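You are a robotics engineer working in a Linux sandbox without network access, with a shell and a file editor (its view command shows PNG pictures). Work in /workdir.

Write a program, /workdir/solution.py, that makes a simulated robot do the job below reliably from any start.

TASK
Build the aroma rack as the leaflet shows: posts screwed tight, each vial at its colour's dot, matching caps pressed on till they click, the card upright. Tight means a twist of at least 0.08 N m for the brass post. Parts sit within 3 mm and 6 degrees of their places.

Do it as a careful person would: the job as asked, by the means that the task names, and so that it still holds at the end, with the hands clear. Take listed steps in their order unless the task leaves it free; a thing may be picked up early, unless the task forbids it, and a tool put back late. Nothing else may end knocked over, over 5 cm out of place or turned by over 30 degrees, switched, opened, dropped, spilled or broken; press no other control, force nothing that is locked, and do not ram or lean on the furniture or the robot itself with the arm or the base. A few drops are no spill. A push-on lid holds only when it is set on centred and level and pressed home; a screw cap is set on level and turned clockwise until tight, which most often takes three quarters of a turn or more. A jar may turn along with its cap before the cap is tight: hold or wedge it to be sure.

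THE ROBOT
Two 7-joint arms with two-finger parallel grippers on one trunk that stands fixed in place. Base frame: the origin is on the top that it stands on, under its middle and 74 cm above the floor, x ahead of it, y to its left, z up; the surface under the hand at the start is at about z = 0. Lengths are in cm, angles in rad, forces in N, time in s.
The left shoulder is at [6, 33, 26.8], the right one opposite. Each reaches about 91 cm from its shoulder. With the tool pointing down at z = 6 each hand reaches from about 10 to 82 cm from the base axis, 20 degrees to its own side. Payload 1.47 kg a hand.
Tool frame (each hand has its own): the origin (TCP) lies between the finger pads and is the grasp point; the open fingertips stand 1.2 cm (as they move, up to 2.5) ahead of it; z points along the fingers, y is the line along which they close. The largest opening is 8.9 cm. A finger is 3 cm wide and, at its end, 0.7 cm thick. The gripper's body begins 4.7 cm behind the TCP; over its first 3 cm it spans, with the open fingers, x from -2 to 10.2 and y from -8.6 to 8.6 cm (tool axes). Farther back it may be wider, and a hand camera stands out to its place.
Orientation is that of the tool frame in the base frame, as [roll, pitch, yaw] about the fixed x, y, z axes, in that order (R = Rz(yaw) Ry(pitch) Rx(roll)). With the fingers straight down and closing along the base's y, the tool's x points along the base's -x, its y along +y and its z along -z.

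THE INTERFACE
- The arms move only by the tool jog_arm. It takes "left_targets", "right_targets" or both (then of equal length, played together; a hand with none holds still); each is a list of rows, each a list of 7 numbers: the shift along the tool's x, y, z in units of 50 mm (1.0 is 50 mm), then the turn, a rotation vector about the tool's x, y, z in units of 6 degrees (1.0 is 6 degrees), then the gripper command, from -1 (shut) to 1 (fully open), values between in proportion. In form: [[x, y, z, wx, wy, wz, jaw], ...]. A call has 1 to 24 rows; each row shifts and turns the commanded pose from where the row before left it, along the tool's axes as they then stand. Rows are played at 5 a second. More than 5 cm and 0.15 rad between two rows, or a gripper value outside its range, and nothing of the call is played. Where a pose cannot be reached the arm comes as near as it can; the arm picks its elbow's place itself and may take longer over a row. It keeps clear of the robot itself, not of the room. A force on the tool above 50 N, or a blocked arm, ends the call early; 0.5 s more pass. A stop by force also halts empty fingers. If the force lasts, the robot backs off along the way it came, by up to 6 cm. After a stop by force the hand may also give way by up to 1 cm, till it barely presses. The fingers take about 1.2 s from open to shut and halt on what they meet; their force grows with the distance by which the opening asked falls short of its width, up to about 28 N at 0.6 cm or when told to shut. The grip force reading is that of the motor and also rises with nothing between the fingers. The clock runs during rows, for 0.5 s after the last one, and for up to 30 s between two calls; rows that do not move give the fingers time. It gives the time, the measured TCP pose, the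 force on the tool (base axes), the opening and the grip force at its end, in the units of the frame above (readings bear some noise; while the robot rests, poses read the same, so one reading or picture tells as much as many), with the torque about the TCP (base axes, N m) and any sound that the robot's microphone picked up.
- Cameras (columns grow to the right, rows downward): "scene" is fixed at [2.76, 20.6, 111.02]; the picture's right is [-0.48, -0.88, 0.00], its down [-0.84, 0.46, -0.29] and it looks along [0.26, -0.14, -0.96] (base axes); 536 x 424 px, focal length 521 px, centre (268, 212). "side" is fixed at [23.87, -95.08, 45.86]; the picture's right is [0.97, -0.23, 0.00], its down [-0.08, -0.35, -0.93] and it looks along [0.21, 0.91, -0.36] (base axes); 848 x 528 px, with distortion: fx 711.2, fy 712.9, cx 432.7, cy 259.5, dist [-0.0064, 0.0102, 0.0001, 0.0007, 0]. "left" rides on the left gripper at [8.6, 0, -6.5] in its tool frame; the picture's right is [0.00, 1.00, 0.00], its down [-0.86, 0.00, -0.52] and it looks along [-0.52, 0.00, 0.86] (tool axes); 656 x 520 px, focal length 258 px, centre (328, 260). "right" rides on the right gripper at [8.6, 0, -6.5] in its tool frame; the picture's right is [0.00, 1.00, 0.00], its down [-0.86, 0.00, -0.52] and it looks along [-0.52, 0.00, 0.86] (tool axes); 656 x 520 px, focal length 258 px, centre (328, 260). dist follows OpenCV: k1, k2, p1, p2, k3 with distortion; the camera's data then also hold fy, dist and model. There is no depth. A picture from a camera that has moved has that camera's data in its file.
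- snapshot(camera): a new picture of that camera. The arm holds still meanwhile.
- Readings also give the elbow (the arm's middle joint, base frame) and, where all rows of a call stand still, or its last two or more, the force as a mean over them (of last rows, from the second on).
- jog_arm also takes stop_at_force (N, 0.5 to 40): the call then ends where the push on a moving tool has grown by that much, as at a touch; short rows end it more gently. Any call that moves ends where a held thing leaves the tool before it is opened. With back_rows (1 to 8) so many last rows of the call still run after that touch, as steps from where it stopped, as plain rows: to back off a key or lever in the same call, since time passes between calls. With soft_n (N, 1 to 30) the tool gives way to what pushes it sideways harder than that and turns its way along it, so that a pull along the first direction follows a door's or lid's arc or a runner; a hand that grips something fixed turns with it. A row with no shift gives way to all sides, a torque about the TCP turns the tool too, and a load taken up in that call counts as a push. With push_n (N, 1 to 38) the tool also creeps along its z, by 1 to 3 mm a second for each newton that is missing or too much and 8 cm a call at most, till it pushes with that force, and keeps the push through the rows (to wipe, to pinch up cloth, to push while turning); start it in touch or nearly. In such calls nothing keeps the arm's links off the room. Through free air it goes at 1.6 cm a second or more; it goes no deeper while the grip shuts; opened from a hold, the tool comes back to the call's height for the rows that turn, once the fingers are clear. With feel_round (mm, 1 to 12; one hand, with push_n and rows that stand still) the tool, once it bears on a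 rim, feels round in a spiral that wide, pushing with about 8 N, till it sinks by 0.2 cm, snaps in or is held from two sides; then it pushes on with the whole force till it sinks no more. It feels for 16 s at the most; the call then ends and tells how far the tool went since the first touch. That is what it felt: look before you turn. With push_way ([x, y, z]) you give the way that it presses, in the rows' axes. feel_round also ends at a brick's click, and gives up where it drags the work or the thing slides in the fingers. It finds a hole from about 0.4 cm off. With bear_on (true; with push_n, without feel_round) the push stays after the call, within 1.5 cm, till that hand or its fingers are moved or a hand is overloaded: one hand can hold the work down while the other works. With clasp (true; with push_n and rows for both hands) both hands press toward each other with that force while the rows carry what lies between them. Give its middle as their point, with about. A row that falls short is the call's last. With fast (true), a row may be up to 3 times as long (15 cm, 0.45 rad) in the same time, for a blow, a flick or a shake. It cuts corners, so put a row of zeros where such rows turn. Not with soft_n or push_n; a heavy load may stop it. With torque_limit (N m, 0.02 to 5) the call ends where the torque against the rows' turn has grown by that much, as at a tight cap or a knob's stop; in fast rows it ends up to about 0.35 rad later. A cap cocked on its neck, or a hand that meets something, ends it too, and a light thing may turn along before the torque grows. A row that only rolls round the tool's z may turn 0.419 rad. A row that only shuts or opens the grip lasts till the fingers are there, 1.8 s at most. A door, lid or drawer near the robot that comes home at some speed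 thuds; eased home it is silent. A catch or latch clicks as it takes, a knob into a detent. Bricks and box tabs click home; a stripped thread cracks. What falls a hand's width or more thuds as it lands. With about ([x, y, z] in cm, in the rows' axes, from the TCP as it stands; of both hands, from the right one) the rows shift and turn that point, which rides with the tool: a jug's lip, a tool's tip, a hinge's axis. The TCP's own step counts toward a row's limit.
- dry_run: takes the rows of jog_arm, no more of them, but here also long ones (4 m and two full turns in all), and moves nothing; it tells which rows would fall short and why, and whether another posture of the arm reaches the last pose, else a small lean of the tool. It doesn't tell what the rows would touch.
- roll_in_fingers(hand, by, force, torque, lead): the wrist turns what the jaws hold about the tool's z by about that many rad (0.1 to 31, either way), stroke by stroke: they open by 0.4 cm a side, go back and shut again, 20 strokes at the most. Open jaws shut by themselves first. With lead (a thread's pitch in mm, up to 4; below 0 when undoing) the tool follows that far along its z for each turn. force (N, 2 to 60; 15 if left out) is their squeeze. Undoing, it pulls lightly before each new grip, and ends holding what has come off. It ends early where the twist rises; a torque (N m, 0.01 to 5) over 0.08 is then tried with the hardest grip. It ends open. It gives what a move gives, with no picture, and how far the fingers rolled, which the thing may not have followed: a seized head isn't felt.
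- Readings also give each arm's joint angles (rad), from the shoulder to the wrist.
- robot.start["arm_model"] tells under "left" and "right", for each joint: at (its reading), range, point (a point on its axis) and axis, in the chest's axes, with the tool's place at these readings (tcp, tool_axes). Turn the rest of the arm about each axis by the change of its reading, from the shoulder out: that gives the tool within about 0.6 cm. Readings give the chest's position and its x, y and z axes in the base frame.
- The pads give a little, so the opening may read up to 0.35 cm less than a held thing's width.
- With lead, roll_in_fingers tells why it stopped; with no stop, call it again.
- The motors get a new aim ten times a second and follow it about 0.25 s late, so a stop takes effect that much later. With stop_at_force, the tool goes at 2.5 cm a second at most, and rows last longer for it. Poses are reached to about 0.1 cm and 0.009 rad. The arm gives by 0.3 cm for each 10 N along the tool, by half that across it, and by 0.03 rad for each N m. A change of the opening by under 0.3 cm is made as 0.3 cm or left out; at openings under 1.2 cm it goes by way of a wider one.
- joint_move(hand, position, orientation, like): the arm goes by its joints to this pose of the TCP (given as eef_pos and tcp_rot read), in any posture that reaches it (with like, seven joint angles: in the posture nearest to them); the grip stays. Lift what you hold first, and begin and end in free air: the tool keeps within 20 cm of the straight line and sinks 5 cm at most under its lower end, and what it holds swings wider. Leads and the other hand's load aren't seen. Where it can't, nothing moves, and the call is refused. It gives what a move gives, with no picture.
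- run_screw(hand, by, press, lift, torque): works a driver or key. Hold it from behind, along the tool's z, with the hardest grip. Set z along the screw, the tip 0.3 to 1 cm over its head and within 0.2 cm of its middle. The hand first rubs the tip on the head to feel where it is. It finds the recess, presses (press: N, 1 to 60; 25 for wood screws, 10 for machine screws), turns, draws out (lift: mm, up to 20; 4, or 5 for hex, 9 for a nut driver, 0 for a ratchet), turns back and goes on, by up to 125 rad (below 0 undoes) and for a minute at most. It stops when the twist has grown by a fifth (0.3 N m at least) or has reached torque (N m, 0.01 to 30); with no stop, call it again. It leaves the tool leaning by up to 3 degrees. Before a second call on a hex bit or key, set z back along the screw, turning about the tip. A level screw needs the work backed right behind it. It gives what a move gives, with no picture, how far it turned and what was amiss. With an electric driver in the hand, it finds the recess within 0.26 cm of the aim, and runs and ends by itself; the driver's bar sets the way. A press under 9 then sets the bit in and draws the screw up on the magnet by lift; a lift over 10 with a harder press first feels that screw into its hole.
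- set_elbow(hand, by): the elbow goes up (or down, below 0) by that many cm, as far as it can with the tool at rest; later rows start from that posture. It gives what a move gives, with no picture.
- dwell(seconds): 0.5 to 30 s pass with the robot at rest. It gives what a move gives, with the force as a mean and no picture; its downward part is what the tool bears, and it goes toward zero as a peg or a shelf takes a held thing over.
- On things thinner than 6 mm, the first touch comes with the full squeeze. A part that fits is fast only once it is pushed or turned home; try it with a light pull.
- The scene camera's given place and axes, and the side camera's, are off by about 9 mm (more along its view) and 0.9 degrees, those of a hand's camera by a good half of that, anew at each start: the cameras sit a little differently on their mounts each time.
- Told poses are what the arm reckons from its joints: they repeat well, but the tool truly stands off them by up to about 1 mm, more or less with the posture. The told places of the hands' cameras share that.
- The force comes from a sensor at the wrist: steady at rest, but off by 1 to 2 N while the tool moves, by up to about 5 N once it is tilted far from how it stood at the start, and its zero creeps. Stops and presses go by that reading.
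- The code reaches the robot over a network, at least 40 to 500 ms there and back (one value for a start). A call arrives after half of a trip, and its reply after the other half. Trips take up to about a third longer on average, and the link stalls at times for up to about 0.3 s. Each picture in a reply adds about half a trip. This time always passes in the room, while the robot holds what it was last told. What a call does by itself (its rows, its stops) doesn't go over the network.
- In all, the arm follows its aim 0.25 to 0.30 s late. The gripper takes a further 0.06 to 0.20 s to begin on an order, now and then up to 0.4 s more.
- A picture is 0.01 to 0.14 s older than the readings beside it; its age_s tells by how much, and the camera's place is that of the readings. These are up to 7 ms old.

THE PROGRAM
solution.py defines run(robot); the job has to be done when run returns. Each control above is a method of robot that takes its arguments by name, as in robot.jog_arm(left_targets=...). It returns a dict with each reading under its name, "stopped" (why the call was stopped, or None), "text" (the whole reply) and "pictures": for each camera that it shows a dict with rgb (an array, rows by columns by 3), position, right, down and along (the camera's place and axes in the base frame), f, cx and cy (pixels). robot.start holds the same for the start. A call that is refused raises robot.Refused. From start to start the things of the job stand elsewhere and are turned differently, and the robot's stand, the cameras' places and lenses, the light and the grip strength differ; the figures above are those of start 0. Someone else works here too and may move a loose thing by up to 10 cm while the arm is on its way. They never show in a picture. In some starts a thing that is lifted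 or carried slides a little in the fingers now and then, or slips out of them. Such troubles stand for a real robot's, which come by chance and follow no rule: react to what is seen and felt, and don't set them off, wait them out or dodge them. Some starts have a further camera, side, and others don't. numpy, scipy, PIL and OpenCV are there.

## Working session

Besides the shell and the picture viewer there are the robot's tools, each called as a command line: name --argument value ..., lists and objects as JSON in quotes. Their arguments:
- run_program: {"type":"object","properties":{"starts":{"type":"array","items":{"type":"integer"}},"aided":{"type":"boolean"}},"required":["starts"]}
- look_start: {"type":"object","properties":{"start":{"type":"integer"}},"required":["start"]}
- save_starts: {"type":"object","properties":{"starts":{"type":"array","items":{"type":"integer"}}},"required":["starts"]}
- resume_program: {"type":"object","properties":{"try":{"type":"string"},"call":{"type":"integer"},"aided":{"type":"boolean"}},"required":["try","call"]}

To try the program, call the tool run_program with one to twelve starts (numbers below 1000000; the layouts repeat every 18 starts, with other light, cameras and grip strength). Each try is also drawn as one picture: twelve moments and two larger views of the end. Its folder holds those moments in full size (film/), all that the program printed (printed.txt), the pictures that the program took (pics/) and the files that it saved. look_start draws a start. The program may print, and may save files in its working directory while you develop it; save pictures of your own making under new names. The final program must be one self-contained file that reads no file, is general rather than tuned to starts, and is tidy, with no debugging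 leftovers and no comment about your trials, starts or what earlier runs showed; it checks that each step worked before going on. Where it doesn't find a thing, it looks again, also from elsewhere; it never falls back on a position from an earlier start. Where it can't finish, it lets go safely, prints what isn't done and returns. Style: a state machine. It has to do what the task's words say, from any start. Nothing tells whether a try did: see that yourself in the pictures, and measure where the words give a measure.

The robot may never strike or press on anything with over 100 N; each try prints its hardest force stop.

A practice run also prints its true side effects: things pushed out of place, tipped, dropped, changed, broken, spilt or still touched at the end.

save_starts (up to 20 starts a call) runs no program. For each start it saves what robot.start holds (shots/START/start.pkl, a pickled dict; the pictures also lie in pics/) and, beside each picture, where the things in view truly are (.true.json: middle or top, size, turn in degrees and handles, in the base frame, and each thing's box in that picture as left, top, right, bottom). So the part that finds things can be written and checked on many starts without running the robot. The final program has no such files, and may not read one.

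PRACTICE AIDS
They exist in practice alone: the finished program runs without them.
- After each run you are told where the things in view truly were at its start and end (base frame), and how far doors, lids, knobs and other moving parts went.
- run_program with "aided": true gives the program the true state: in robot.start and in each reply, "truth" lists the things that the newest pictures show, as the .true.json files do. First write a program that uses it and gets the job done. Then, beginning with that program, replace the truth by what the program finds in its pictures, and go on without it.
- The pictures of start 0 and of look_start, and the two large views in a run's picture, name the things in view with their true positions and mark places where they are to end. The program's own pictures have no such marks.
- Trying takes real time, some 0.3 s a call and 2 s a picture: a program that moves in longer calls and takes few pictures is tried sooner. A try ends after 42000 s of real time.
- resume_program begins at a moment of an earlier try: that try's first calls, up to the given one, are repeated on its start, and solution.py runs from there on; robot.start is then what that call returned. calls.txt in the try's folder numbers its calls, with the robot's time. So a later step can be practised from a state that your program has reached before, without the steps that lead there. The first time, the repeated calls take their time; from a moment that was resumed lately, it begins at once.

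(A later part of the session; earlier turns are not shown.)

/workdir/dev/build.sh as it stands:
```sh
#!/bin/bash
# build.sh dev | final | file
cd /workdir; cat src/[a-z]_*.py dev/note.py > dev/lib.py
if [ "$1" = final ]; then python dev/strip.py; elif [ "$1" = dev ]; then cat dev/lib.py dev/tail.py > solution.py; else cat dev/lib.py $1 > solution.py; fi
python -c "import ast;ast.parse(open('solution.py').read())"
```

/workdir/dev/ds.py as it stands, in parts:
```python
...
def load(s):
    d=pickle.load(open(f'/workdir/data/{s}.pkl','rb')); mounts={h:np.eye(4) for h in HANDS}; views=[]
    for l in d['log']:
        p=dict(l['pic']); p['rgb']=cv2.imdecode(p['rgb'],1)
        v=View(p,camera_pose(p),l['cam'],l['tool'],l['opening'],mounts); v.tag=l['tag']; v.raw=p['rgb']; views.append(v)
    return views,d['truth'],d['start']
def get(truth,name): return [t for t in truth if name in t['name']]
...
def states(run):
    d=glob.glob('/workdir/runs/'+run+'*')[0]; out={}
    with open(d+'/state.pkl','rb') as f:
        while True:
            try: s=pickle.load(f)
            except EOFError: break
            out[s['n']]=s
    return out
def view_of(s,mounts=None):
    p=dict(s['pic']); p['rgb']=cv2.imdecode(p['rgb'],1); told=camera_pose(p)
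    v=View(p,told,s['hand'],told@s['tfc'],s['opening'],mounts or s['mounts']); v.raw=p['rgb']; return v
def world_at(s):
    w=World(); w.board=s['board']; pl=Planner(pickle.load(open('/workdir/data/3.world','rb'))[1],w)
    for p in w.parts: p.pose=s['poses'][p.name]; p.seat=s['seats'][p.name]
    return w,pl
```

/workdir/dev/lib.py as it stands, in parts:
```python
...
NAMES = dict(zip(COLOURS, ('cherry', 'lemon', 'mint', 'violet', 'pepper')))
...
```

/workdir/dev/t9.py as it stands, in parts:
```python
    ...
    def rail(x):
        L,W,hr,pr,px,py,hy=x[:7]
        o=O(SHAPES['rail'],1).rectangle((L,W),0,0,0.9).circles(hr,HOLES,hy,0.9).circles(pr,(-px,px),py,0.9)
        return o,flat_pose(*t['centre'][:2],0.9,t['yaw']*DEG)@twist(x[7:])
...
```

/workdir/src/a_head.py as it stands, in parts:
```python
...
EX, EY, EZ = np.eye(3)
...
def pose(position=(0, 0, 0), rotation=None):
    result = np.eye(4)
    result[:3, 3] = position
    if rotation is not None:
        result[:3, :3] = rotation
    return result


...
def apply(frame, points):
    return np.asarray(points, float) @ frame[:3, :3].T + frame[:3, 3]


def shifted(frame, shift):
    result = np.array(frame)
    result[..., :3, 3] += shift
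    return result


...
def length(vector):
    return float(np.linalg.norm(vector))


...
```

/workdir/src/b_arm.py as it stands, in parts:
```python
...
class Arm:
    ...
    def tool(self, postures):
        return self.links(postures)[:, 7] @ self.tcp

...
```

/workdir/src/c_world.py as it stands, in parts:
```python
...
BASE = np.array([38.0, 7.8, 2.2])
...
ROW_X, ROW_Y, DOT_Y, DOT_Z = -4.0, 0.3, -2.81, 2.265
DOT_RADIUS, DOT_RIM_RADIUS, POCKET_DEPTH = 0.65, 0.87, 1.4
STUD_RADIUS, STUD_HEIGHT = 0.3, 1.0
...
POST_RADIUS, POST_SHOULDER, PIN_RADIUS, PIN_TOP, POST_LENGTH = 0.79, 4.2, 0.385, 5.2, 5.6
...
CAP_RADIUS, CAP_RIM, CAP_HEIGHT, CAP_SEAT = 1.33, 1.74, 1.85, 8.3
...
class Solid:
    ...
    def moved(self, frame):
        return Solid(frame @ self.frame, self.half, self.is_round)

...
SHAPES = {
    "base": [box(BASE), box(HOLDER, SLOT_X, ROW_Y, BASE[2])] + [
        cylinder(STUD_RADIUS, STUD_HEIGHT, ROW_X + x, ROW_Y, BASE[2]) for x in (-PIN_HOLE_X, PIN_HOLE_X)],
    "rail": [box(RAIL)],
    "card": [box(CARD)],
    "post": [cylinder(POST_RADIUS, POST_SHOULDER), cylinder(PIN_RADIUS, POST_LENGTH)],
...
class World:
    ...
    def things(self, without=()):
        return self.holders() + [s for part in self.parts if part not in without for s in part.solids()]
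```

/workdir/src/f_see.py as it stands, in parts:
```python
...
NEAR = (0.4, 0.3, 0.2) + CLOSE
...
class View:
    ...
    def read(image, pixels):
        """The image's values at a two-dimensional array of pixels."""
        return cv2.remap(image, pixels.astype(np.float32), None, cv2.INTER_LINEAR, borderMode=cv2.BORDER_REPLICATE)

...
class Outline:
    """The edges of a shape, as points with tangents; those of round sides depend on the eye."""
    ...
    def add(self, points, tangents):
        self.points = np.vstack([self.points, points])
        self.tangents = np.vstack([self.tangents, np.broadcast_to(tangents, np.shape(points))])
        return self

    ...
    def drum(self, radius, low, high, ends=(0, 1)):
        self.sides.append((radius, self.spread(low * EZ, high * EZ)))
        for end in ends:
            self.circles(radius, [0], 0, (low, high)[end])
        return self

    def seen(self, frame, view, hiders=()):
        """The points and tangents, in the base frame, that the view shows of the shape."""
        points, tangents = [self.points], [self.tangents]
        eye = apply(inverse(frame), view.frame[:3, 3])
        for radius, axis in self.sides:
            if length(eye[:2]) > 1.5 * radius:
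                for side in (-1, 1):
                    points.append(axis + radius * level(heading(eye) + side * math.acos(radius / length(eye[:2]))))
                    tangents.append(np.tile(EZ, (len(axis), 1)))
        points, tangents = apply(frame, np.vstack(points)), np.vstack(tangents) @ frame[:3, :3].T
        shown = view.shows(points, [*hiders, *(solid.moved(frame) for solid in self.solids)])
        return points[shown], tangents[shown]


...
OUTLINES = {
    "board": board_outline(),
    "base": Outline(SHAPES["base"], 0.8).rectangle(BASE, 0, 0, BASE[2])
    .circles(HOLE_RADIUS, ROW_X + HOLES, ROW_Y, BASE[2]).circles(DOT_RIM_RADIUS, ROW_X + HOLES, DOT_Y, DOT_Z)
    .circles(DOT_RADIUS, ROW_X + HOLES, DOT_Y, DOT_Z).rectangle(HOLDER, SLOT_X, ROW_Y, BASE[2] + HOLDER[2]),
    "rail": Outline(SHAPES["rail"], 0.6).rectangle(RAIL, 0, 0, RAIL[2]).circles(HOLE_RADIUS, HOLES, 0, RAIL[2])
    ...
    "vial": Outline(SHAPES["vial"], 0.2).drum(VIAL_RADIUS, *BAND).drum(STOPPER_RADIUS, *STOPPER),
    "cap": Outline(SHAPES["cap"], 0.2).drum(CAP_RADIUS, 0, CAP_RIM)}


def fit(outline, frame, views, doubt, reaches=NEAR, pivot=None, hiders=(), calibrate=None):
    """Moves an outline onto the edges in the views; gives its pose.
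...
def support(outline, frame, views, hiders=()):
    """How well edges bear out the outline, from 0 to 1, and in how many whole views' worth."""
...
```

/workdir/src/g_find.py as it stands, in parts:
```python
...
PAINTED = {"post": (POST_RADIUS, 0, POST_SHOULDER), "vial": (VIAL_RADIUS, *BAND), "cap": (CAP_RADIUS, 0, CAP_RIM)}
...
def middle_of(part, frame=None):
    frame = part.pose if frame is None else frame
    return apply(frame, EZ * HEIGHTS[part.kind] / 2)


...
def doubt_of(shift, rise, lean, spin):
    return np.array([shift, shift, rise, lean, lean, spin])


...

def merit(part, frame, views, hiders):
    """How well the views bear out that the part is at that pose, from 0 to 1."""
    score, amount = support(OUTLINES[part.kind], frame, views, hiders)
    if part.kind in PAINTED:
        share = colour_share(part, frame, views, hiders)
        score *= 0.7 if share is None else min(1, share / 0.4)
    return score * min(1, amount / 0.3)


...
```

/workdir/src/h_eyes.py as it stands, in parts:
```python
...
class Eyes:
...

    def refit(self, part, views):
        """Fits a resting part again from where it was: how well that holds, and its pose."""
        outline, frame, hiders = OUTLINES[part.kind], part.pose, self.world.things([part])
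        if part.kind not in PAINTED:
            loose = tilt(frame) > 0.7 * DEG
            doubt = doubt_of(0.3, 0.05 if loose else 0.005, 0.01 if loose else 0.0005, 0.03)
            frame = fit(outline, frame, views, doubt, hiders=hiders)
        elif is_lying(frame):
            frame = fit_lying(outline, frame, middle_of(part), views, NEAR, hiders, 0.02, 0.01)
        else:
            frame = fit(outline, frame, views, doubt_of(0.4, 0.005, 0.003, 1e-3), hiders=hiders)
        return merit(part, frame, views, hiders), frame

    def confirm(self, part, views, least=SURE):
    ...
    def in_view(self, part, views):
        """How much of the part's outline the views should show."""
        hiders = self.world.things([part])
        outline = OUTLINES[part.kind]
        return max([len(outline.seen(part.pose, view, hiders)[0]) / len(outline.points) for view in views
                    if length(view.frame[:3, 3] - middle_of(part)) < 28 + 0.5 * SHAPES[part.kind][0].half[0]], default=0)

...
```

View /workdir/start0/pics/000_side.png

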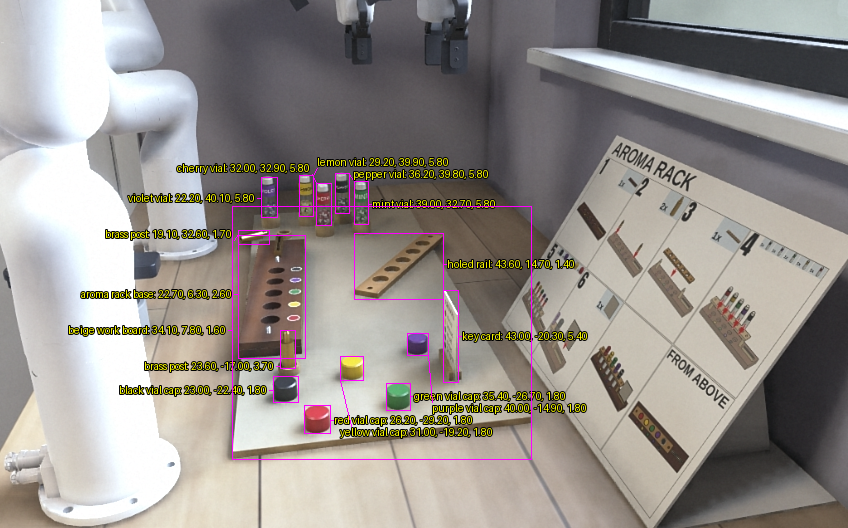

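```bash
cd /workdir; python -c "
import json
for t in json.load(open('shots/0/pics/000_scene.true.json')) if False else []: print(t)
"; ls shots | head -30; ls shots/0 shots/0/pics; python - <<'E'
import json,glob
f=glob.glob('/workdir/shots/0/pics/*scene*.true.json')[0]
d=json.load(open(f))
for t in (d if isinstance(d,list) else d.get('things',d)): print(t)
E
grep '^\[' runs/018_start11/printed.txt | cut -c1-200 | head -120
```

```text
0
1
10
100
101
102
103
104
105
106
107
108
109
11
110
111
112
113
114
115
116
117
12
13
14
15
16
17
2
3
shots/0:
pics
start.pkl

shots/0/pics:
000_left.json
000_left.png
000_left.true.json
000_right.json
000_right.png
000_right.true.json
000_scene.json
000_scene.png
000_scene.true.json
000_side.json
000_side.png
000_side.true.json
{'name': 'aroma rack base', 'centre': [22.7, 6.3, 2.6], 'size': [38.0, 7.8, 3.4], 'yaw': 86.0, 'tilt': 0, 'foot_top_z': [0.9, 4.3], 'box': [191, 191, 370, 302]}
{'name': 'holed rail', 'centre': [43.6, 14.7, 1.4], 'size': [28.0, 4.0, 0.9], 'yaw': 56.0, 'tilt': 0, 'foot_top_z': [0.9, 1.8], 'box': [136, 170, 265, 197]}
{'name': 'cherry vial', 'centre': [32.0, 32.9, 5.8], 'size': [2.4, 2.4, 9.7], 'yaw': -91.0, 'tilt': 0, 'foot_top_z': [0.9, 10.6], 'box': [134, 256, 154, 274]}
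{'name': 'lemon vial', 'centre': [29.2, 39.9, 5.8], 'size': [2.4, 2.4, 9.7], 'yaw': -91.0, 'tilt': 0, 'foot_top_z': [0.9, 10.6], 'box': [106, 287, 128, 304]}
{'name': 'mint vial', 'centre': [39.0, 32.7, 5.8], 'size': [2.4, 2.4, 9.7], 'yaw': -91.0, 'tilt': 0, 'foot_top_z': [0.9, 10.6], 'box': [119, 226, 139, 245]}
{'name': 'violet vial', 'centre': [22.2, 40.1, 5.8], 'size': [2.4, 2.4, 9.7], 'yaw': -91.0, 'tilt': 0, 'foot_top_z': [0.9, 10.6], 'box': [122, 320, 143, 335]}
{'name': 'pepper vial', 'centre': [36.2, 39.8, 5.8], 'size': [2.4, 2.4, 9.7], 'yaw': -91.0, 'tilt': 0, 'foot_top_z': [0.9, 10.6], 'box': [92, 255, 115, 274]}
{'name': 'key card', 'centre': [43.0, -20.3, 5.4], 'size': [7.0, 0.3, 9.0], 'yaw': -91.0, 'tilt': 0, 'foot_top_z': [0.9, 9.9], 'box': [324, 88, 357, 121]}
{'name': 'brass post', 'centre': [19.1, 32.6, 1.7], 'size': [1.6, 1.6, 5.6], 'yaw': 119.0, 'tilt': 90, 'foot_top_z': [0.7, 2.6], 'box': [166, 315, 192, 334]}
{'name': 'brass post', 'centre': [23.6, -17.0, 3.7], 'size': [1.6, 1.6, 5.6], 'yaw': -91.0, 'tilt': 0, 'foot_top_z': [0.9, 6.5], 'box': [368, 182, 379, 194]}
{'name': 'red vial cap', 'centre': [26.2, -29.2, 1.8], 'size': [2.7, 2.7, 1.8], 'yaw': 84.0, 'tilt': 0, 'foot_top_z': [0.9, 2.8], 'box': [405, 148, 419, 162]}
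{'name': 'yellow vial cap', 'centre': [31.0, -19.2, 1.8], 'size': [2.7, 2.7, 1.8], 'yaw': 133.0, 'tilt': 0, 'foot_top_z': [0.9, 2.8], 'box': [356, 151, 369, 165]}
{'name': 'green vial cap', 'centre': [35.4, -26.7, 1.8], 'size': [2.7, 2.7, 1.8], 'yaw': -6.0, 'tilt': 0, 'foot_top_z': [0.9, 2.8], 'box': [373, 120, 387, 134]}
{'name': 'purple vial cap', 'centre': [40.0, -14.9, 1.8], 'size': [2.7, 2.7, 1.8], 'yaw': 88.0, 'tilt': 0, 'foot_top_z': [0.9, 2.8], 'box': [318, 127, 331, 142]}
{'name': 'black vial cap', 'centre': [23.0, -22.4, 1.8], 'size': [2.7, 2.7, 1.8], 'yaw': 154.0, 'tilt': 0, 'foot_top_z': [0.9, 2.8], 'box': [387, 174, 401, 188]}
{'name': 'beige work board', 'centre': [34.1, 7.8, 1.6], 'size': [80.0, 32.0, 3.1], 'yaw': -91.0, 'tilt': 0, 'foot_top_z': [0.0, 3.1], 'box': [50, 71, 444, 364]}
[79 126s p24] calibrated 0.75 12 [ 0.16  0.48 -0.08 -0.08  0.41  0.01] [-0.04  0.49  0.01 -0.03 -0.18  0.21] | err [ 0.08  0.07 -0.62] tilt 4 est 3.8
[79 126s p24] PLAN base [[-0.   -0.    1.  ]
[82 161s p25] confirm base 0.86 [-0.01  0.03 -0.02] | err [ 0.07  0.09 -0.64] tilt 4 est 3.6
[85 167s p26] confirm base 0.78 [ 0.03 -0.01  0.01] | err [ 0.09  0.08 -0.63] tilt 4 est 4.0
[86 169s p26] grip 7.80 27.90 [ 0.01 -0.27  0.83] 
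[87 169s p27] in hand 0.76 [-0.07  0.01 -0.  ] [ 0.16  0.06 -0.  ] 7.80 | err [ 0.09  0.07 -0.65] tilt 4 est 3.9 true in hand [0.91 0.04 0.25]
[90 173s p28] in hand 0.79 [-0.    0.   -0.02] [ 0.   -0.12  0.01] 7.80 | err [ 0.06 -0.02 -0.64] tilt 4 est 3.7 true in hand [ 0.94 -0.01  0.26]
[91 175s p28] TROUBLE set_down the right arm was stopped: stopped (right hand): the held thing left the tool; the commanded pose is now the measured one 
[97 184s p30] PLAN base [[-0.   -0.    1.  ]
[102 194s p31] confirm base 0.85 [ 0.04 -0.04 -0.01] | err [ 0.02  0.1  -0.62] tilt 0 est 0.4
[105 202s p32] confirm base 0.81 [-0.   -0.01  0.01] | err [ 0.01  0.1  -0.62] tilt 0 est 0.4
[107 205s p32] grip 7.80 28.10 [-0.86  0.31  0.83] 
[108 205s p33] in hand 0.65 [0.01 0.06 0.  ] [ 0.03  0.24 -0.07] 7.80 | err [ 0.09  0.02 -0.63] tilt 0 est 0.4 true in hand [-1.01  0.09  0.25]
[111 210s p34] in hand 0.71 [ 0.   -0.   -0.04] [ 0.03 -0.04 -0.04] 7.80 | err [-0.02 -0.01 -0.56] tilt 0 est 0.4 true in hand [-1.    0.01  0.28]
[114 212s p35] in hand 0.75 [ 0. -0. -0.] [ 0.02 -0.01 -0.03] 7.80 | err [-0.01 -0.01 -0.65] tilt 0 est 0.2 true in hand [-1.    0.01  0.19]
[116 218s p35] set down True [-0.07 -0.    0.  ] [-0.4  0.2 -2.6] 
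[119 221s p36] confirm base 0.85 [-0.05 -0.02  0.  ] | err [-0.02  0.03 -0.6 ] tilt 0 est 0.0
[125 228s p38] confirm post 1 0.77 [ 0. -0. -0.] | err [0.03 0.07 0.19] tilt 90 est 90.7
[125 228s p38] PLAN post 1 [[-0.   -0.    1.  ]
[128 233s p39] confirm post 1 0.83 [-0.03 -0.07 -0.03] | err [-0.03  0.    0.18] tilt 90 est 90.4
[131 239s p40] confirm post 1 0.80 [ 0.01  0.01 -0.08] | err [-0.02  0.01  0.13] tilt 90 est 89.9
[133 243s p40] grip 1.59 28.00 [-0.12 -0.01  0.24] 
[134 243s p41] in hand 0.68 [ 0.02 -0.01 -0.  ] [ 0.02 -0.07  0.04] 1.59 | err [0.01 0.06 0.12] tilt 90 est 89.9 true in hand [1.31 0.03 2.08]
[137 246s p42] in hand 0.66 [0.   0.   0.02] [-0.    0.02 -0.  ] 1.59 | err [ 0.01 -0.08  0.12] tilt 90 est 89.9 true in hand [1.22 0.03 2.15]
[141 254s p43] in hand 0.70 [ 0.   -0.    0.01] [0.   0.03 0.  ] 1.59 | err [-0.02  0.04  0.15] tilt 0 est 0.5 true in hand [ 1.2  -0.02  2.14]
[143 259s p43] set down True [-0.06  0.    0.07] [0.  1.5 0.3] 
[146 262s p44] confirm post 1 0.67 [-0.19 -0.07 -0.  ] | err [-0.03 -0.02  0.  ] tilt 0 est 0.1
[146 262s p44] PLAN post 1 seat left 0.00 0.00 0.00 6.00 
[152 274s p45] confirm post 1 0.75 [ 0.1  -0.04 -0.  ] | err [ 0.07 -0.05  0.  ] tilt 0 est 0.1
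[155 280s p46] confirm post 1 0.76 [ 0.01 -0.01  0.  ] | err [ 0.08 -0.07  0.  ] tilt 0 est 0.1
[157 283s p46] grip 1.59 27.60 [-0.82  0.28  0.47] 
[158 283s p47] in hand 0.66 [-0.05  0.01 -0.  ] [0.02 0.04 0.  ] 1.59 | err [ 0.    0.   -0.04] tilt 0 est 0.1 true in hand [0.05 0.04 1.38]
[161 287s p48] in hand 0.77 [ 0.    0.   -0.03] [-0.    0.05  0.  ] 1.59 | err [ 0.03 -0.03 -0.02] tilt 0 est 0.1 true in hand [0.09 0.02 1.33]
[164 293s p49] in hand 0.76 [ 0.  0. -0.] [0.   0.04 0.  ] 1.59 | err [0.05 0.06 0.03] tilt 1 est 0.2 true in hand [0.08 0.05 1.41]
[164 293s p49] confirm base 0.88 [-0.02 -0.01 -0.  ] | err [-0.05 -0.01 -0.59] tilt 0 est 0.0
[166 298s p50] in hand 0.68 [0. 0. 0.] [0.   0.01 0.  ] 1.59 | err [ 0.01  0.11 -0.02] tilt 0 est 0.2 true in hand [ 0.14 -0.01  1.35]
[166 298s p50] confirm base 0.88 [0.02 0.01 0.  ] | err [-0.03 -0.   -0.59] tilt 0 est 0.0
[168 301s p50] lowered (0, 0) [-0.06  0.03  0.47] [0.3 0.7 0.8] left joints allow a turn about the tool's z of: [2.967, -4.712] 
[169 364s p50] roll None fingers rolled: 18.326 | strokes: 7 [ 0.1  0.1 -0.3] [ 1.6  -0.54 -1.09  2.8  -0.72  0.76 -3.05] 
[173 372s p51] confirm base 0.87 [0.01 0.14 0.  ] | err [ 0.09  0.04 -0.59] tilt 0 est 0.0
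[173 372s p51] verify 0.76 [ 0.03  0.08 -0.  ] | err [ 0.1   0.12 -0.08] tilt 0 est 0.1
[183 390s p53] confirm post 2 0.78 [-0.   -0.01 -0.02] | err [-0.01 -0.01 -0.13] tilt 90 est 89.4
[183 390s p53] PLAN post 2 [[-0.    0.    1.  ]
[186 395s p54] confirm post 2 0.71 [0.06 0.12 0.01] | err [ 0.05  0.12 -0.13] tilt 90 est 89.7
[189 404s p55] confirm post 2 0.64 [0.04 0.   0.02] | err [ 0.09  0.11 -0.11] tilt 90 est 89.6
[191 407s p55] grip 1.56 28.10 [ 0.05 -0.01  0.49] 
[192 407s p56] in hand 0.36 [-0.02  0.04 -0.  ] [-0.   -0.01  0.06] 1.56 | err [ 0.14  0.03 -0.09] tilt 90 est 89.7 true in hand [-0.3  -0.04  2.08]
[195 411s p57] in hand 0.49 [-0.    0.   -0.03] [-0.   -0.04  0.01] 1.56 | err [ 0.1   0.01 -0.02] tilt 90 est 89.7 true in hand [-0.34  0.    2.14]
[199 417s p58] in hand 0.51 [-0.    0.   -0.04] [-0.   -0.05  0.01] 1.56 | err [-0.06  0.08 -0.08] tilt 0 est 0.3 true in hand [-0.3   0.02  2.08]
[201 422s p58] set down True [-0.02  0.02  0.05] [-1.5  0.3  1.8] 
[204 425s p59] confirm post 2 0.65 [ 0.04 -0.01 -0.  ] | err [0.08 0.06 0.  ] tilt 0 est 0.0
[204 425s p59] PLAN post 2 seat right 0.00 0.00 0.00 6.00 
[210 437s p60] confirm post 2 0.67 [-0.08  0.08 -0.  ] | err [-0.01  0.14  0.  ] tilt 0 est 0.1
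[213 442s p61] confirm post 2 0.70 [-0.01 -0.    0.  ] | err [-0.02  0.14  0.  ] tilt 0 est 0.1
[214 444s p61] grip 1.59 27.90 [-0.29  0.23  0.57] 
[215 444s p62] in hand 0.65 [ 0.02  0.03 -0.  ] [-0.06  0.05  0.  ] 1.59 | err [-0.01  0.16 -0.01] tilt 0 est 0.1 true in hand [0.13 0.02 1.42]
[218 448s p63] in hand 0.69 [ 0.  0. -0.] [-0.01  0.04  0.  ] 1.59 | err [ 0.01  0.13 -0.01] tilt 0 est 0.1 true in hand [0.12 0.01 1.42]
[221 454s p64] in hand 0.61 [ 0.    0.   -0.01] [-0.    0.08 -0.  ] 1.59 | err [ 0.02 -0.07 -0.03] tilt 0 est 0.3 true in hand [0.08 0.02 1.38]
[221 454s p64] confirm base 0.87 [ 0.01 -0.02 -0.  ] | err [ 0.06  0.05 -0.6 ] tilt 0 est 0.0
[223 457s p65] in hand 0.64 [ 0.  0. -0.] [-0.01  0.02  0.  ] 1.59 | err [ 0.04 -0.02 -0.02] tilt 0 est 0.3 true in hand [ 0.06 -0.02  1.37]
[223 457s p65] confirm base 0.84 [-0. -0.  0.] | err [ 0.06  0.05 -0.6 ] tilt 0 est 0.0
[225 460s p65] lowered (0, 0) [ 0.03 -0.03  0.79] [-0.5 -0.5  0.9] right joints allow a turn about the tool's z of: [4.014, -2.269] 
[228 464s p65] lowered (1, 0) [-0.01 -0.03  0.8 ] [-0.1 -0.1  0. ] right joints allow a turn about the tool's z of: [4.014, -2.269] 
[231 468s p65] lowered (-1, 0) [-0.03  0.03  0.42] [-0.2  0.   1. ] right joints allow a turn about the tool's z of: [4.014, -2.269] 
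[232 532s p65] roll None fingers rolled: 19.373 | strokes: 7 [-0.08 -0.01 -0.34] [ 0.18 -0.18  0.63  2.71  0.19  0.59  2.74] 
[233 567s p65] roll the twist at the wrist rose to the torque asked for fingers rolled: 5.411 | strokes: 4 | stopped: the twist at the wrist rose to the torque asked for [-0.11  0.01 -0.43] [ 0.34 -0.
[237 574s p66] confirm base 0.87 [-0.04 -0.07 -0.  ] | err [ 0.01  0.08 -0.6 ] tilt 0 est 0.0
[237 574s p66] verify 0.71 [ 0.01 -0.06 -0.  ] | err [ 0.1   0.01 -0.  ] tilt 0 est 0.0
[237 574s p66] PLAN rail seat right 0.89 0.00 0.89 11.90 
[240 579s p67] confirm rail 0.87 [-0.06 -0.01  0.01] | err [ 0.03  0.03 -0.02] tilt 3 est 3.5
[243 587s p68] confirm rail 0.79 [ 0.01 -0.01  0.04] | err [0.03 0.02 0.02] tilt 3 est 3.4
[245 590s p68] grip 4.00 27.60 [-0.23 -0.28  0.33] 
[246 590s p69] in hand 0.65 [-0.    0.02 -0.  ] [-0.    0.06 -0.  ] 4.00 | err [0.03 0.08 0.03] tilt 3 est 3.4 true in hand [-0.02  0.06  2.04]
[249 594s p70] in hand 0.59 [ 0.  0. -0.] [-0.    0.07  0.01] 4.00 | err [0.02 0.1  0.05] tilt 3 est 3.3 true in hand [0.01 0.09 2.08]
[252 598s p71] in hand 0.72 [-0.  0.  0.] [-0.01 -0.01  0.06] 4.00 | err [0.05 0.06 0.02] tilt 0 est 0.3 true in hand [-0.03  0.01  2.05]
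[254 601s p72] in hand 0.74 [-0.  0. -0.] [-0.01 -0.04  0.01] 4.00 | err [ 0.05 -0.04  0.06] tilt 0 est 0.3 true in hand [0.05 0.01 2.05]
[254 601s p72] confirm base 0.43 [-0.   -0.01  0.  ] | err [ 0.01  0.06 -0.6 ] tilt 0 est 0.0
[256 604s p72] lowered (0, 0) [0.01 0.03 0.17] [ 0.  -0.3  0. ] right joints allow a turn about the tool's z of: [3.665, -2.443] 
[259 608s p73] confirm base 0.79 [-0.03  0.02 -0.  ] | err [-0.02  0.08 -0.6 ] tilt 0 est 0.0
[259 608s p73] verify 0.88 [0.02 0.01 0.  ] | err [ 0.01 -0.02 -0.04] tilt 0 est 0.0
[259 608s p73] PLAN red vial seat left 0.12 0.00 0.00 12.44 
[264 617s p74] confirm red vial 0.76 [-0.12 -0.   -0.  ] | err [ 0.01 -0.   -0.01] tilt 0 est 0.3
[267 625s p75] confirm red vial 0.74 [ 0.01 -0.02 -0.  ] | err [ 0.02 -0.02 -0.01] tilt 0 est 0.4
[269 628s p75] grip 2.36 27.80 [-0.65  0.24  0.6 ] 
[270 628s p76] in hand 0.72 [-0.03  0.02 -0.  ] [ 0.01 -0.01 -0.  ] 2.36 | err [-0.01 -0.04 -0.03] tilt 0 est 0.5 true in hand [-0.13  0.    4.64]
[273 633s p77] in hand 0.72 [ 0.   -0.   -0.01] [ 0.  0. -0.] 2.36 | err [-0.05  0.03 -0.01] tilt 0 est 0.5 true in hand [-0.07  0.03  4.72]
[276 636s p78] in hand 0.76 [-0.   -0.   -0.01] [ 0.   -0.02  0.  ] 2.36 | err [-0.03 -0.02  0.09] tilt 1 est 0.3 true in hand [-0.15  0.02  4.73]
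[276 636s p78] confirm base 0.85 [-0.02 -0.04 -0.  ] | err [-0.04  0.04 -0.6 ] tilt 0 est 0.0
[278 638s p79] in hand 0.77 [-0. -0. -0.] [ 0.   -0.03  0.  ] 2.36 | err [-0.01  0.03  0.01] tilt 1 est 0.3 true in hand [-0.09 -0.    4.67]
[278 638s p79] confirm base 0.85 [ 0.01 -0.01 -0.  ] | err [-0.03  0.03 -0.6 ] tilt 0 est 0.0
[280 646s p79] lowered (0, 0) [-0.   -0.03  0.47] [-1.   0.5  0.9] left joints allow a turn about the tool's z of: [2.967, -4.712] 
[283 655s p79] lowered (1, 0) [-0.09  0.01  0.43] [-0.7  0.8  1.3] left joints allow a turn about the tool's z of: [2.967, -4.712] 
[286 665s p79] lowered (-1, 0) [ 0.05 -0.02  0.46] [-0.9  0.6  1.4] left joints allow a turn about the tool's z of: [2.967, -4.712] 
[289 675s p79] lowered (0, 1) [ 0.04 -0.02  0.47] [-0.1  0.2  1.3] left joints allow a turn about the tool's z of: [2.967, -4.712] 
[292 684s p79] lowered (0, -1) [0.01 0.03 0.44] [-0.4  0.5  1.1] left joints allow a turn about the tool's z of: [2.967, -4.712] 
[295 694s p79] lowered (2, 0) [-0.02  0.03  0.44] [-0.6  0.9  1.2] left joints allow a turn about the tool's z of: [2.967, -4.712] 
[298 704s p79] lowered (-2, 0) [-0.02 -0.07  0.44] [-0.8 -0.2  1.8] left joints allow a turn about the tool's z of: [2.967, -4.712] 
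[299 707s p79] TROUBLE insert the red vial does not go into its seat 
[303 711s p80] in hand 0.71 [-0.   -0.    0.01] [ 0.   -0.03 -0.  ] 2.36 | err [-0.01 -0.04  0.  ] tilt 1 est 0.8 true in hand [-0.16 -0.03  4.67]
[305 719s p80] set down True [-0.06  0.03  0.02] [-0.8  0.5  1.2] 
[308 723s p81] confirm red vial 0.75 [ 0.01  0.02 -0.  ] | err [ 0.03 -0.01 -0.01] tilt 0 est 0.4
[308 723s p81] PLAN red vial seat left 0.12 0.00 0.00 12.44 
[311 727s p82] confirm red vial 0.75 [-0.02  0.   -0.  ] | err [ 0.01 -0.   -0.01] tilt 0 est 0.4
[314 736s p83] confirm red vial 0.73 [ 0.01 -0.   -0.  ] | err [ 0.02 -0.01 -0.01] tilt 0 est 0.4
[316 739s p83] grip 2.36 27.50 [-0.47  0.07  0.24] 
[317 739s p84] in hand 0.70 [-0.03  0.04 -0.  ] [ 0.03 -0.02 -0.  ] 2.36 | err [-0.01 -0.03 -0.02] tilt 0 est 0.4 true in hand [-0.1  -0.02  4.65]
[320 743s p85] in hand 0.70 [ 0. -0. -0.] [ 0.    0.01 -0.  ] 2.36 | err [-0.05 -0.03  0.  ] tilt 0 est 0.4 true in hand [-0.04 -0.03  4.69]
[323 747s p86] in hand 0.76 [-0.01 -0.   -0.01] [ 0.   -0.04 -0.  ] 2.36 | err [0.02 0.02 0.01] tilt 1 est 0.3 true in hand [-0.1   0.01  4.66]
[323 747s p86] confirm base 0.85 [ 0.01 -0.    0.  ] | err [-0.02  0.03 -0.6 ] tilt 0 est 0.0
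[325 749s p87] in hand 0.77 [-0.  0. -0.] [ 0.   -0.04 -0.  ] 2.36 | err [-0.04  0.03  0.05] tilt 1 est 0.3 true in hand [-0.05 -0.04  4.69]
[325 749s p87] confirm base 0.84 [-0.02  0.    0.  ] | err [-0.04  0.03 -0.6 ] tilt 0 est 0.0
[327 756s p87] lowered (0, 0) [-0.01 -0.03  0.45] [-0.2 -0.1  0.9] left joints allow a turn about the tool's z of: [2.967, -4.712] 
[330 766s p87] lowered (1, 0) [0.05 0.01 0.45] [-0.3  0.2  1.2] left joints allow a turn about the tool's z of: [2.967, -4.712] 
[333 776s p87] lowered (-1, 0) [-0.05  0.    0.46] [-0.6  0.4  1.3] left joints allow a turn about the tool's z of: [2.967, -4.712] 
[336 786s p87] lowered (0, 1) [0.02 0.02 0.44] [-0.5  0.8  1.2] left joints allow a turn about the tool's z of: [2.967, -4.712] 
[339 795s p87] lowered (0, -1) [-0.03  0.    0.47] [-0.7  0.3  1.3] left joints allow a turn about the tool's z of: [2.967, -4.712] 
[342 805s p87] lowered (2, 0) [0.02 0.02 0.44] [-0.6  0.6  1.3] left joints allow a turn about the tool's z of: [2.967, -4.712] 
[345 815s p87] lowered (-2, 0) [ 0.01 -0.11  0.43] [-0.9  0.   1.5] left joints allow a turn about the tool's z of: [2.967, -4.712] 
[346 818s p87] TROUBLE insert the red vial does not go into its seat 
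[350 822s p88] in hand 0.71 [-0.    0.    0.01] [ 0.   -0.03 -0.  ] 2.36 | err [-0.03  0.02  0.05] tilt 1 est 0.8 true in hand [-0.05  0.01  4.73]
```

```bash
cd /workdir; python - <<'E'
import re
def sub(f,a,b,c=1):
    s=open(f).read(); assert a in s,(f,a); open(f,'w').write(s.replace(a,b,c))
sub('src/c_world.py',"DOT_RADIUS, DOT_RIM_RADIUS, POCKET_DEPTH = 0.65, 0.87, 1.4","DOT_RADIUS, DOT_RIM_RADIUS, POCKET_DEPTH = 0.65, 0.87, 1.0")
# rack outline
sub('src/f_see.py','''    def seen(self, frame, view, hiders=()):''','''    def joined(self, other, shift):
        """This outline together with another, which is shifted."""
        both = Outline(self.solids + [solid.moved(pose(shift)) for solid in other.solids], self.spacing)
        return both.add(self.points, self.tangents).add(other.points + shift, other.tangents)

    def seen(self, frame, view, hiders=()):''')
sub('src/f_see.py','''    "cap": Outline(SHAPES["cap"], 0.2).drum(CAP_RADIUS, 0, CAP_RIM)}
''','''    "cap": Outline(SHAPES["cap"], 0.2).drum(CAP_RADIUS, 0, CAP_RIM)}
OUTLINES["rack"] = OUTLINES["base"].joined(OUTLINES["rail"], (ROW_X, ROW_Y, BASE[2] + POST_SHOULDER))
''')
sub('src/h_eyes.py','''    def refit(self, part, views):
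        """Fits a resting part again from where it was: how well that holds, and its pose."""
        outline, frame, hiders = OUTLINES[part.kind], part.pose, self.world.things([part])
        if part.kind not in PAINTED:''','''    def appearance(self, part):
        """The part's outline and what may hide it; base and rail count as one once they are joined."""
        world = self.world
        if part is world.base and world.rail.seat is not None:
            return OUTLINES["rack"], world.things([world.base, world.rail])
        return OUTLINES[part.kind], world.things([part])

    def refit(self, part, views):
        """Fits a resting part again from where it was: how well that holds, and its pose."""
        (outline, hiders), frame = self.appearance(part), part.pose
        if part.kind not in PAINTED:''')
sub('src/h_eyes.py','''        return merit(part, frame, views, hiders), frame
''','''        return merit(part, frame, views, hiders, outline), frame
''')
sub('src/h_eyes.py','''        hiders = self.world.things([part])
        outline = OUTLINES[part.kind]
''','''        outline, hiders = self.appearance(part)
''')
sub('src/g_find.py','''def merit(part, frame, views, hiders):
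    """How well the views bear out that the part is at that pose, from 0 to 1."""
    score, amount = support(OUTLINES[part.kind], frame, views, hiders)''','''def merit(part, frame, views, hiders, outline=None):
    """How well the views bear out that the part is at that pose, from 0 to 1."""
    score, amount = support(outline or OUTLINES[part.kind], frame, views, hiders)''')
E
cat > dev/t20.py <<'E'
from ds import *
for run,ns in (('018_start11',(141,142,143,144,149,150,151,152)),('018_start15',(57,58,59,64,65,70,71,72,73,78,79,80,81))):
  S=states(run)
  for n in ns:
    s=S[n]; v=view_of(s); w,pl=world_at(s); name,ih=s['load']; part=[p for p in w.parts if p.name==name][0]
    hid=w.things([part]); F=v.tool@ih; out=[]
    t0=time.time()
    for sl in (0,0.3,0.6,1.0):
        F0=shifted(F,-sl*EZ)
        piv=pose(apply(v.tool,1.5*EZ),v.tool[:3,:3])
        f=fit(OUTLINES[part.kind],F0,[v],np.array([0.003,0.003,0.15,0.001,0.003,0.001]),NEAR,piv,hid)
        out.append(f"{merit(part,f,[v],hid):.2f}@{(f[:3,3]-F[:3,3])[2]:.2f}")
    nm={'vial':NAMES.get(part.colour),'cap':part.colour}.get(part.kind,part.kind)
    c=middle_of(part,F); t=min(get(s['truth'],nm),key=lambda t:length(c-t['centre']))
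    print(n,name,f"{merit(part,F,[v],hid):.2f}",out,'true',np.array(t['centre'])-c,f"{time.time()-t0:.2f}")
    if w.rail.seat is not None:
        hid=w.things([w.base,w.rail]); b=get(s['truth'],'base')[0]
        f=fit(OUTLINES['rack'],w.base.pose,[v],doubt_of(0.3,0.005,0.0005,0.03),hiders=hid)
        print('    rack',support(OUTLINES['rack'],f,[v],hid),f[:2,3]-b['centre'][:2])
E
dev/build.sh dev; cd dev; python t20.py
```

```text
141 red vial 0.67 ['0.67@0.01', '0.67@0.01', '0.31@-0.74', '0.35@-0.92'] true [ 0.03  0.02 -0.01] 0.17
    rack (np.float64(0.6806384191331506), 0.3237410071942446) [ 0.01 -0.  ]
142 red vial 0.75 ['0.75@0.00', '0.75@-0.00', '0.32@-0.69', '0.37@-0.90'] true [ 0.03  0.   -0.06] 0.16
    rack (np.float64(0.7929054231754408), 0.4802158273381295) [0.04 0.04]
143 red vial 0.76 ['0.76@0.00', '0.76@-0.00', '0.31@-0.64', '0.38@-0.90'] true [ 0.02 -0.06 -0.07] 0.14
    rack (np.float64(0.8101828479625661), 0.4028776978417266) [0.04 0.05]
144 red vial 0.25 ['0.69@-0.40', '0.70@-0.42', '0.69@-0.42', '0.31@-1.05'] true [ 0.    0.01 -0.41] 0.17
    rack (np.float64(0.6741018725349041), 0.3057553956834532) [-0.02  0.06]
149 red vial 0.64 ['0.66@0.02', '0.67@0.02', '0.27@-0.70', '0.32@-0.92'] true [-0.01 -0.04 -0.06] 0.15
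    rack (np.float64(0.6992763707735915), 0.3273381294964029) [-0.03  0.07]
150 red vial 0.68 ['0.68@0.00', '0.68@-0.00', '0.27@-0.64', '0.29@-0.94'] true [-0.05 -0.01  0.  ] 0.14
    rack (np.float64(0.572449570452945), 0.4712230215827338) [0.06 0.09]
151 red vial 0.66 ['0.67@-0.00', '0.67@-0.01', '0.28@-0.60', '0.30@-0.93'] true [-0.03  0.02 -0.01] 0.15
    rack (np.float64(0.5439042009927069), 0.3723021582733813) [-0.01  0.06]
152 red vial 0.21 ['0.71@-0.23', '0.71@-0.23', '0.71@-0.23', '0.34@-1.07'] true [-0.05  0.02 -0.31] 0.15
    rack (np.float64(0.6702345679136749), 0.30755395683453235) [-0.01  0.07]
57 post 2 0.48 ['0.58@0.06', '0.61@0.12', '0.27@-0.67', '0.20@-0.86'] true [-0.01 -0.06 -0.01] 0.14
58 post 2 0.59 ['0.63@0.03', '0.63@0.09', '0.24@-0.39', '0.17@-0.90'] true [ 0.01 -0.05 -0.03] 0.13
59 post 2 0.66 ['0.67@0.00', '0.65@-0.35', '0.57@-0.70', '0.50@-1.13'] true [-0.06  0.04 -0.02] 0.13
64 post 2 0.79 ['0.81@0.01', '0.80@-0.00', '0.35@-0.41', '0.31@-1.04'] true [ 0.08 -0.1   0.02] 0.13
65 post 2 0.50 ['0.50@-0.00', '0.46@-0.04', '0.26@-0.65', '0.28@-0.99'] true [-0.02 -0.1   0.02] 0.13
70 rail 0.58 ['0.76@0.09', '0.76@0.08', '0.76@0.08', '0.23@-0.71'] true [ 0.02 -0.07  0.01] 0.13
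71 rail 0.66 ['0.69@0.02', '0.69@0.02', '0.28@-0.77', '0.28@-0.78'] true [-0.   -0.01 -0.  ] 0.13
72 rail 0.72 ['0.72@0.00', '0.72@0.00', '0.62@-0.06', '0.26@-0.83'] true [-0.03 -0.07 -0.03] 0.13
73 rail 0.74 ['0.75@0.01', '0.75@0.01', '0.73@-0.01', '0.26@-0.84'] true [-0.05 -0.04 -0.06] 0.12
78 red vial 0.64 ['0.64@0.00', '0.64@0.00', '0.25@-0.69', '0.34@-0.93'] true [-0.04 -0.04 -0.07] 0.14
    rack (np.float64(0.8622111259437387), 0.08093525179856115) [0.05 0.06]
79 red vial 0.77 ['0.77@-0.00', '0.77@-0.01', '0.30@-0.56', '0.40@-0.93'] true [-0.06 -0.05 -0.07] 0.14
    rack (np.float64(0.8066663715303423), 0.5485611510791367) [0.03 0.04]
80 red vial 0.76 ['0.76@0.00', '0.76@-0.00', '0.30@-0.57', '0.39@-0.93'] true [-0.09  0.01 -0.08] 0.14
    rack (np.float64(0.767370174210096), 0.4568345323741007) [0.03 0.08]
81 red vial 0.63 ['0.64@-0.01', '0.64@-0.02', '0.25@-0.63', '0.37@-0.95'] true [ 0.05 -0.   -0.06] 0.16
    rack (np.float64(0.856269775957908), 0.07913669064748201) [ 0.03 -0.  ]
```

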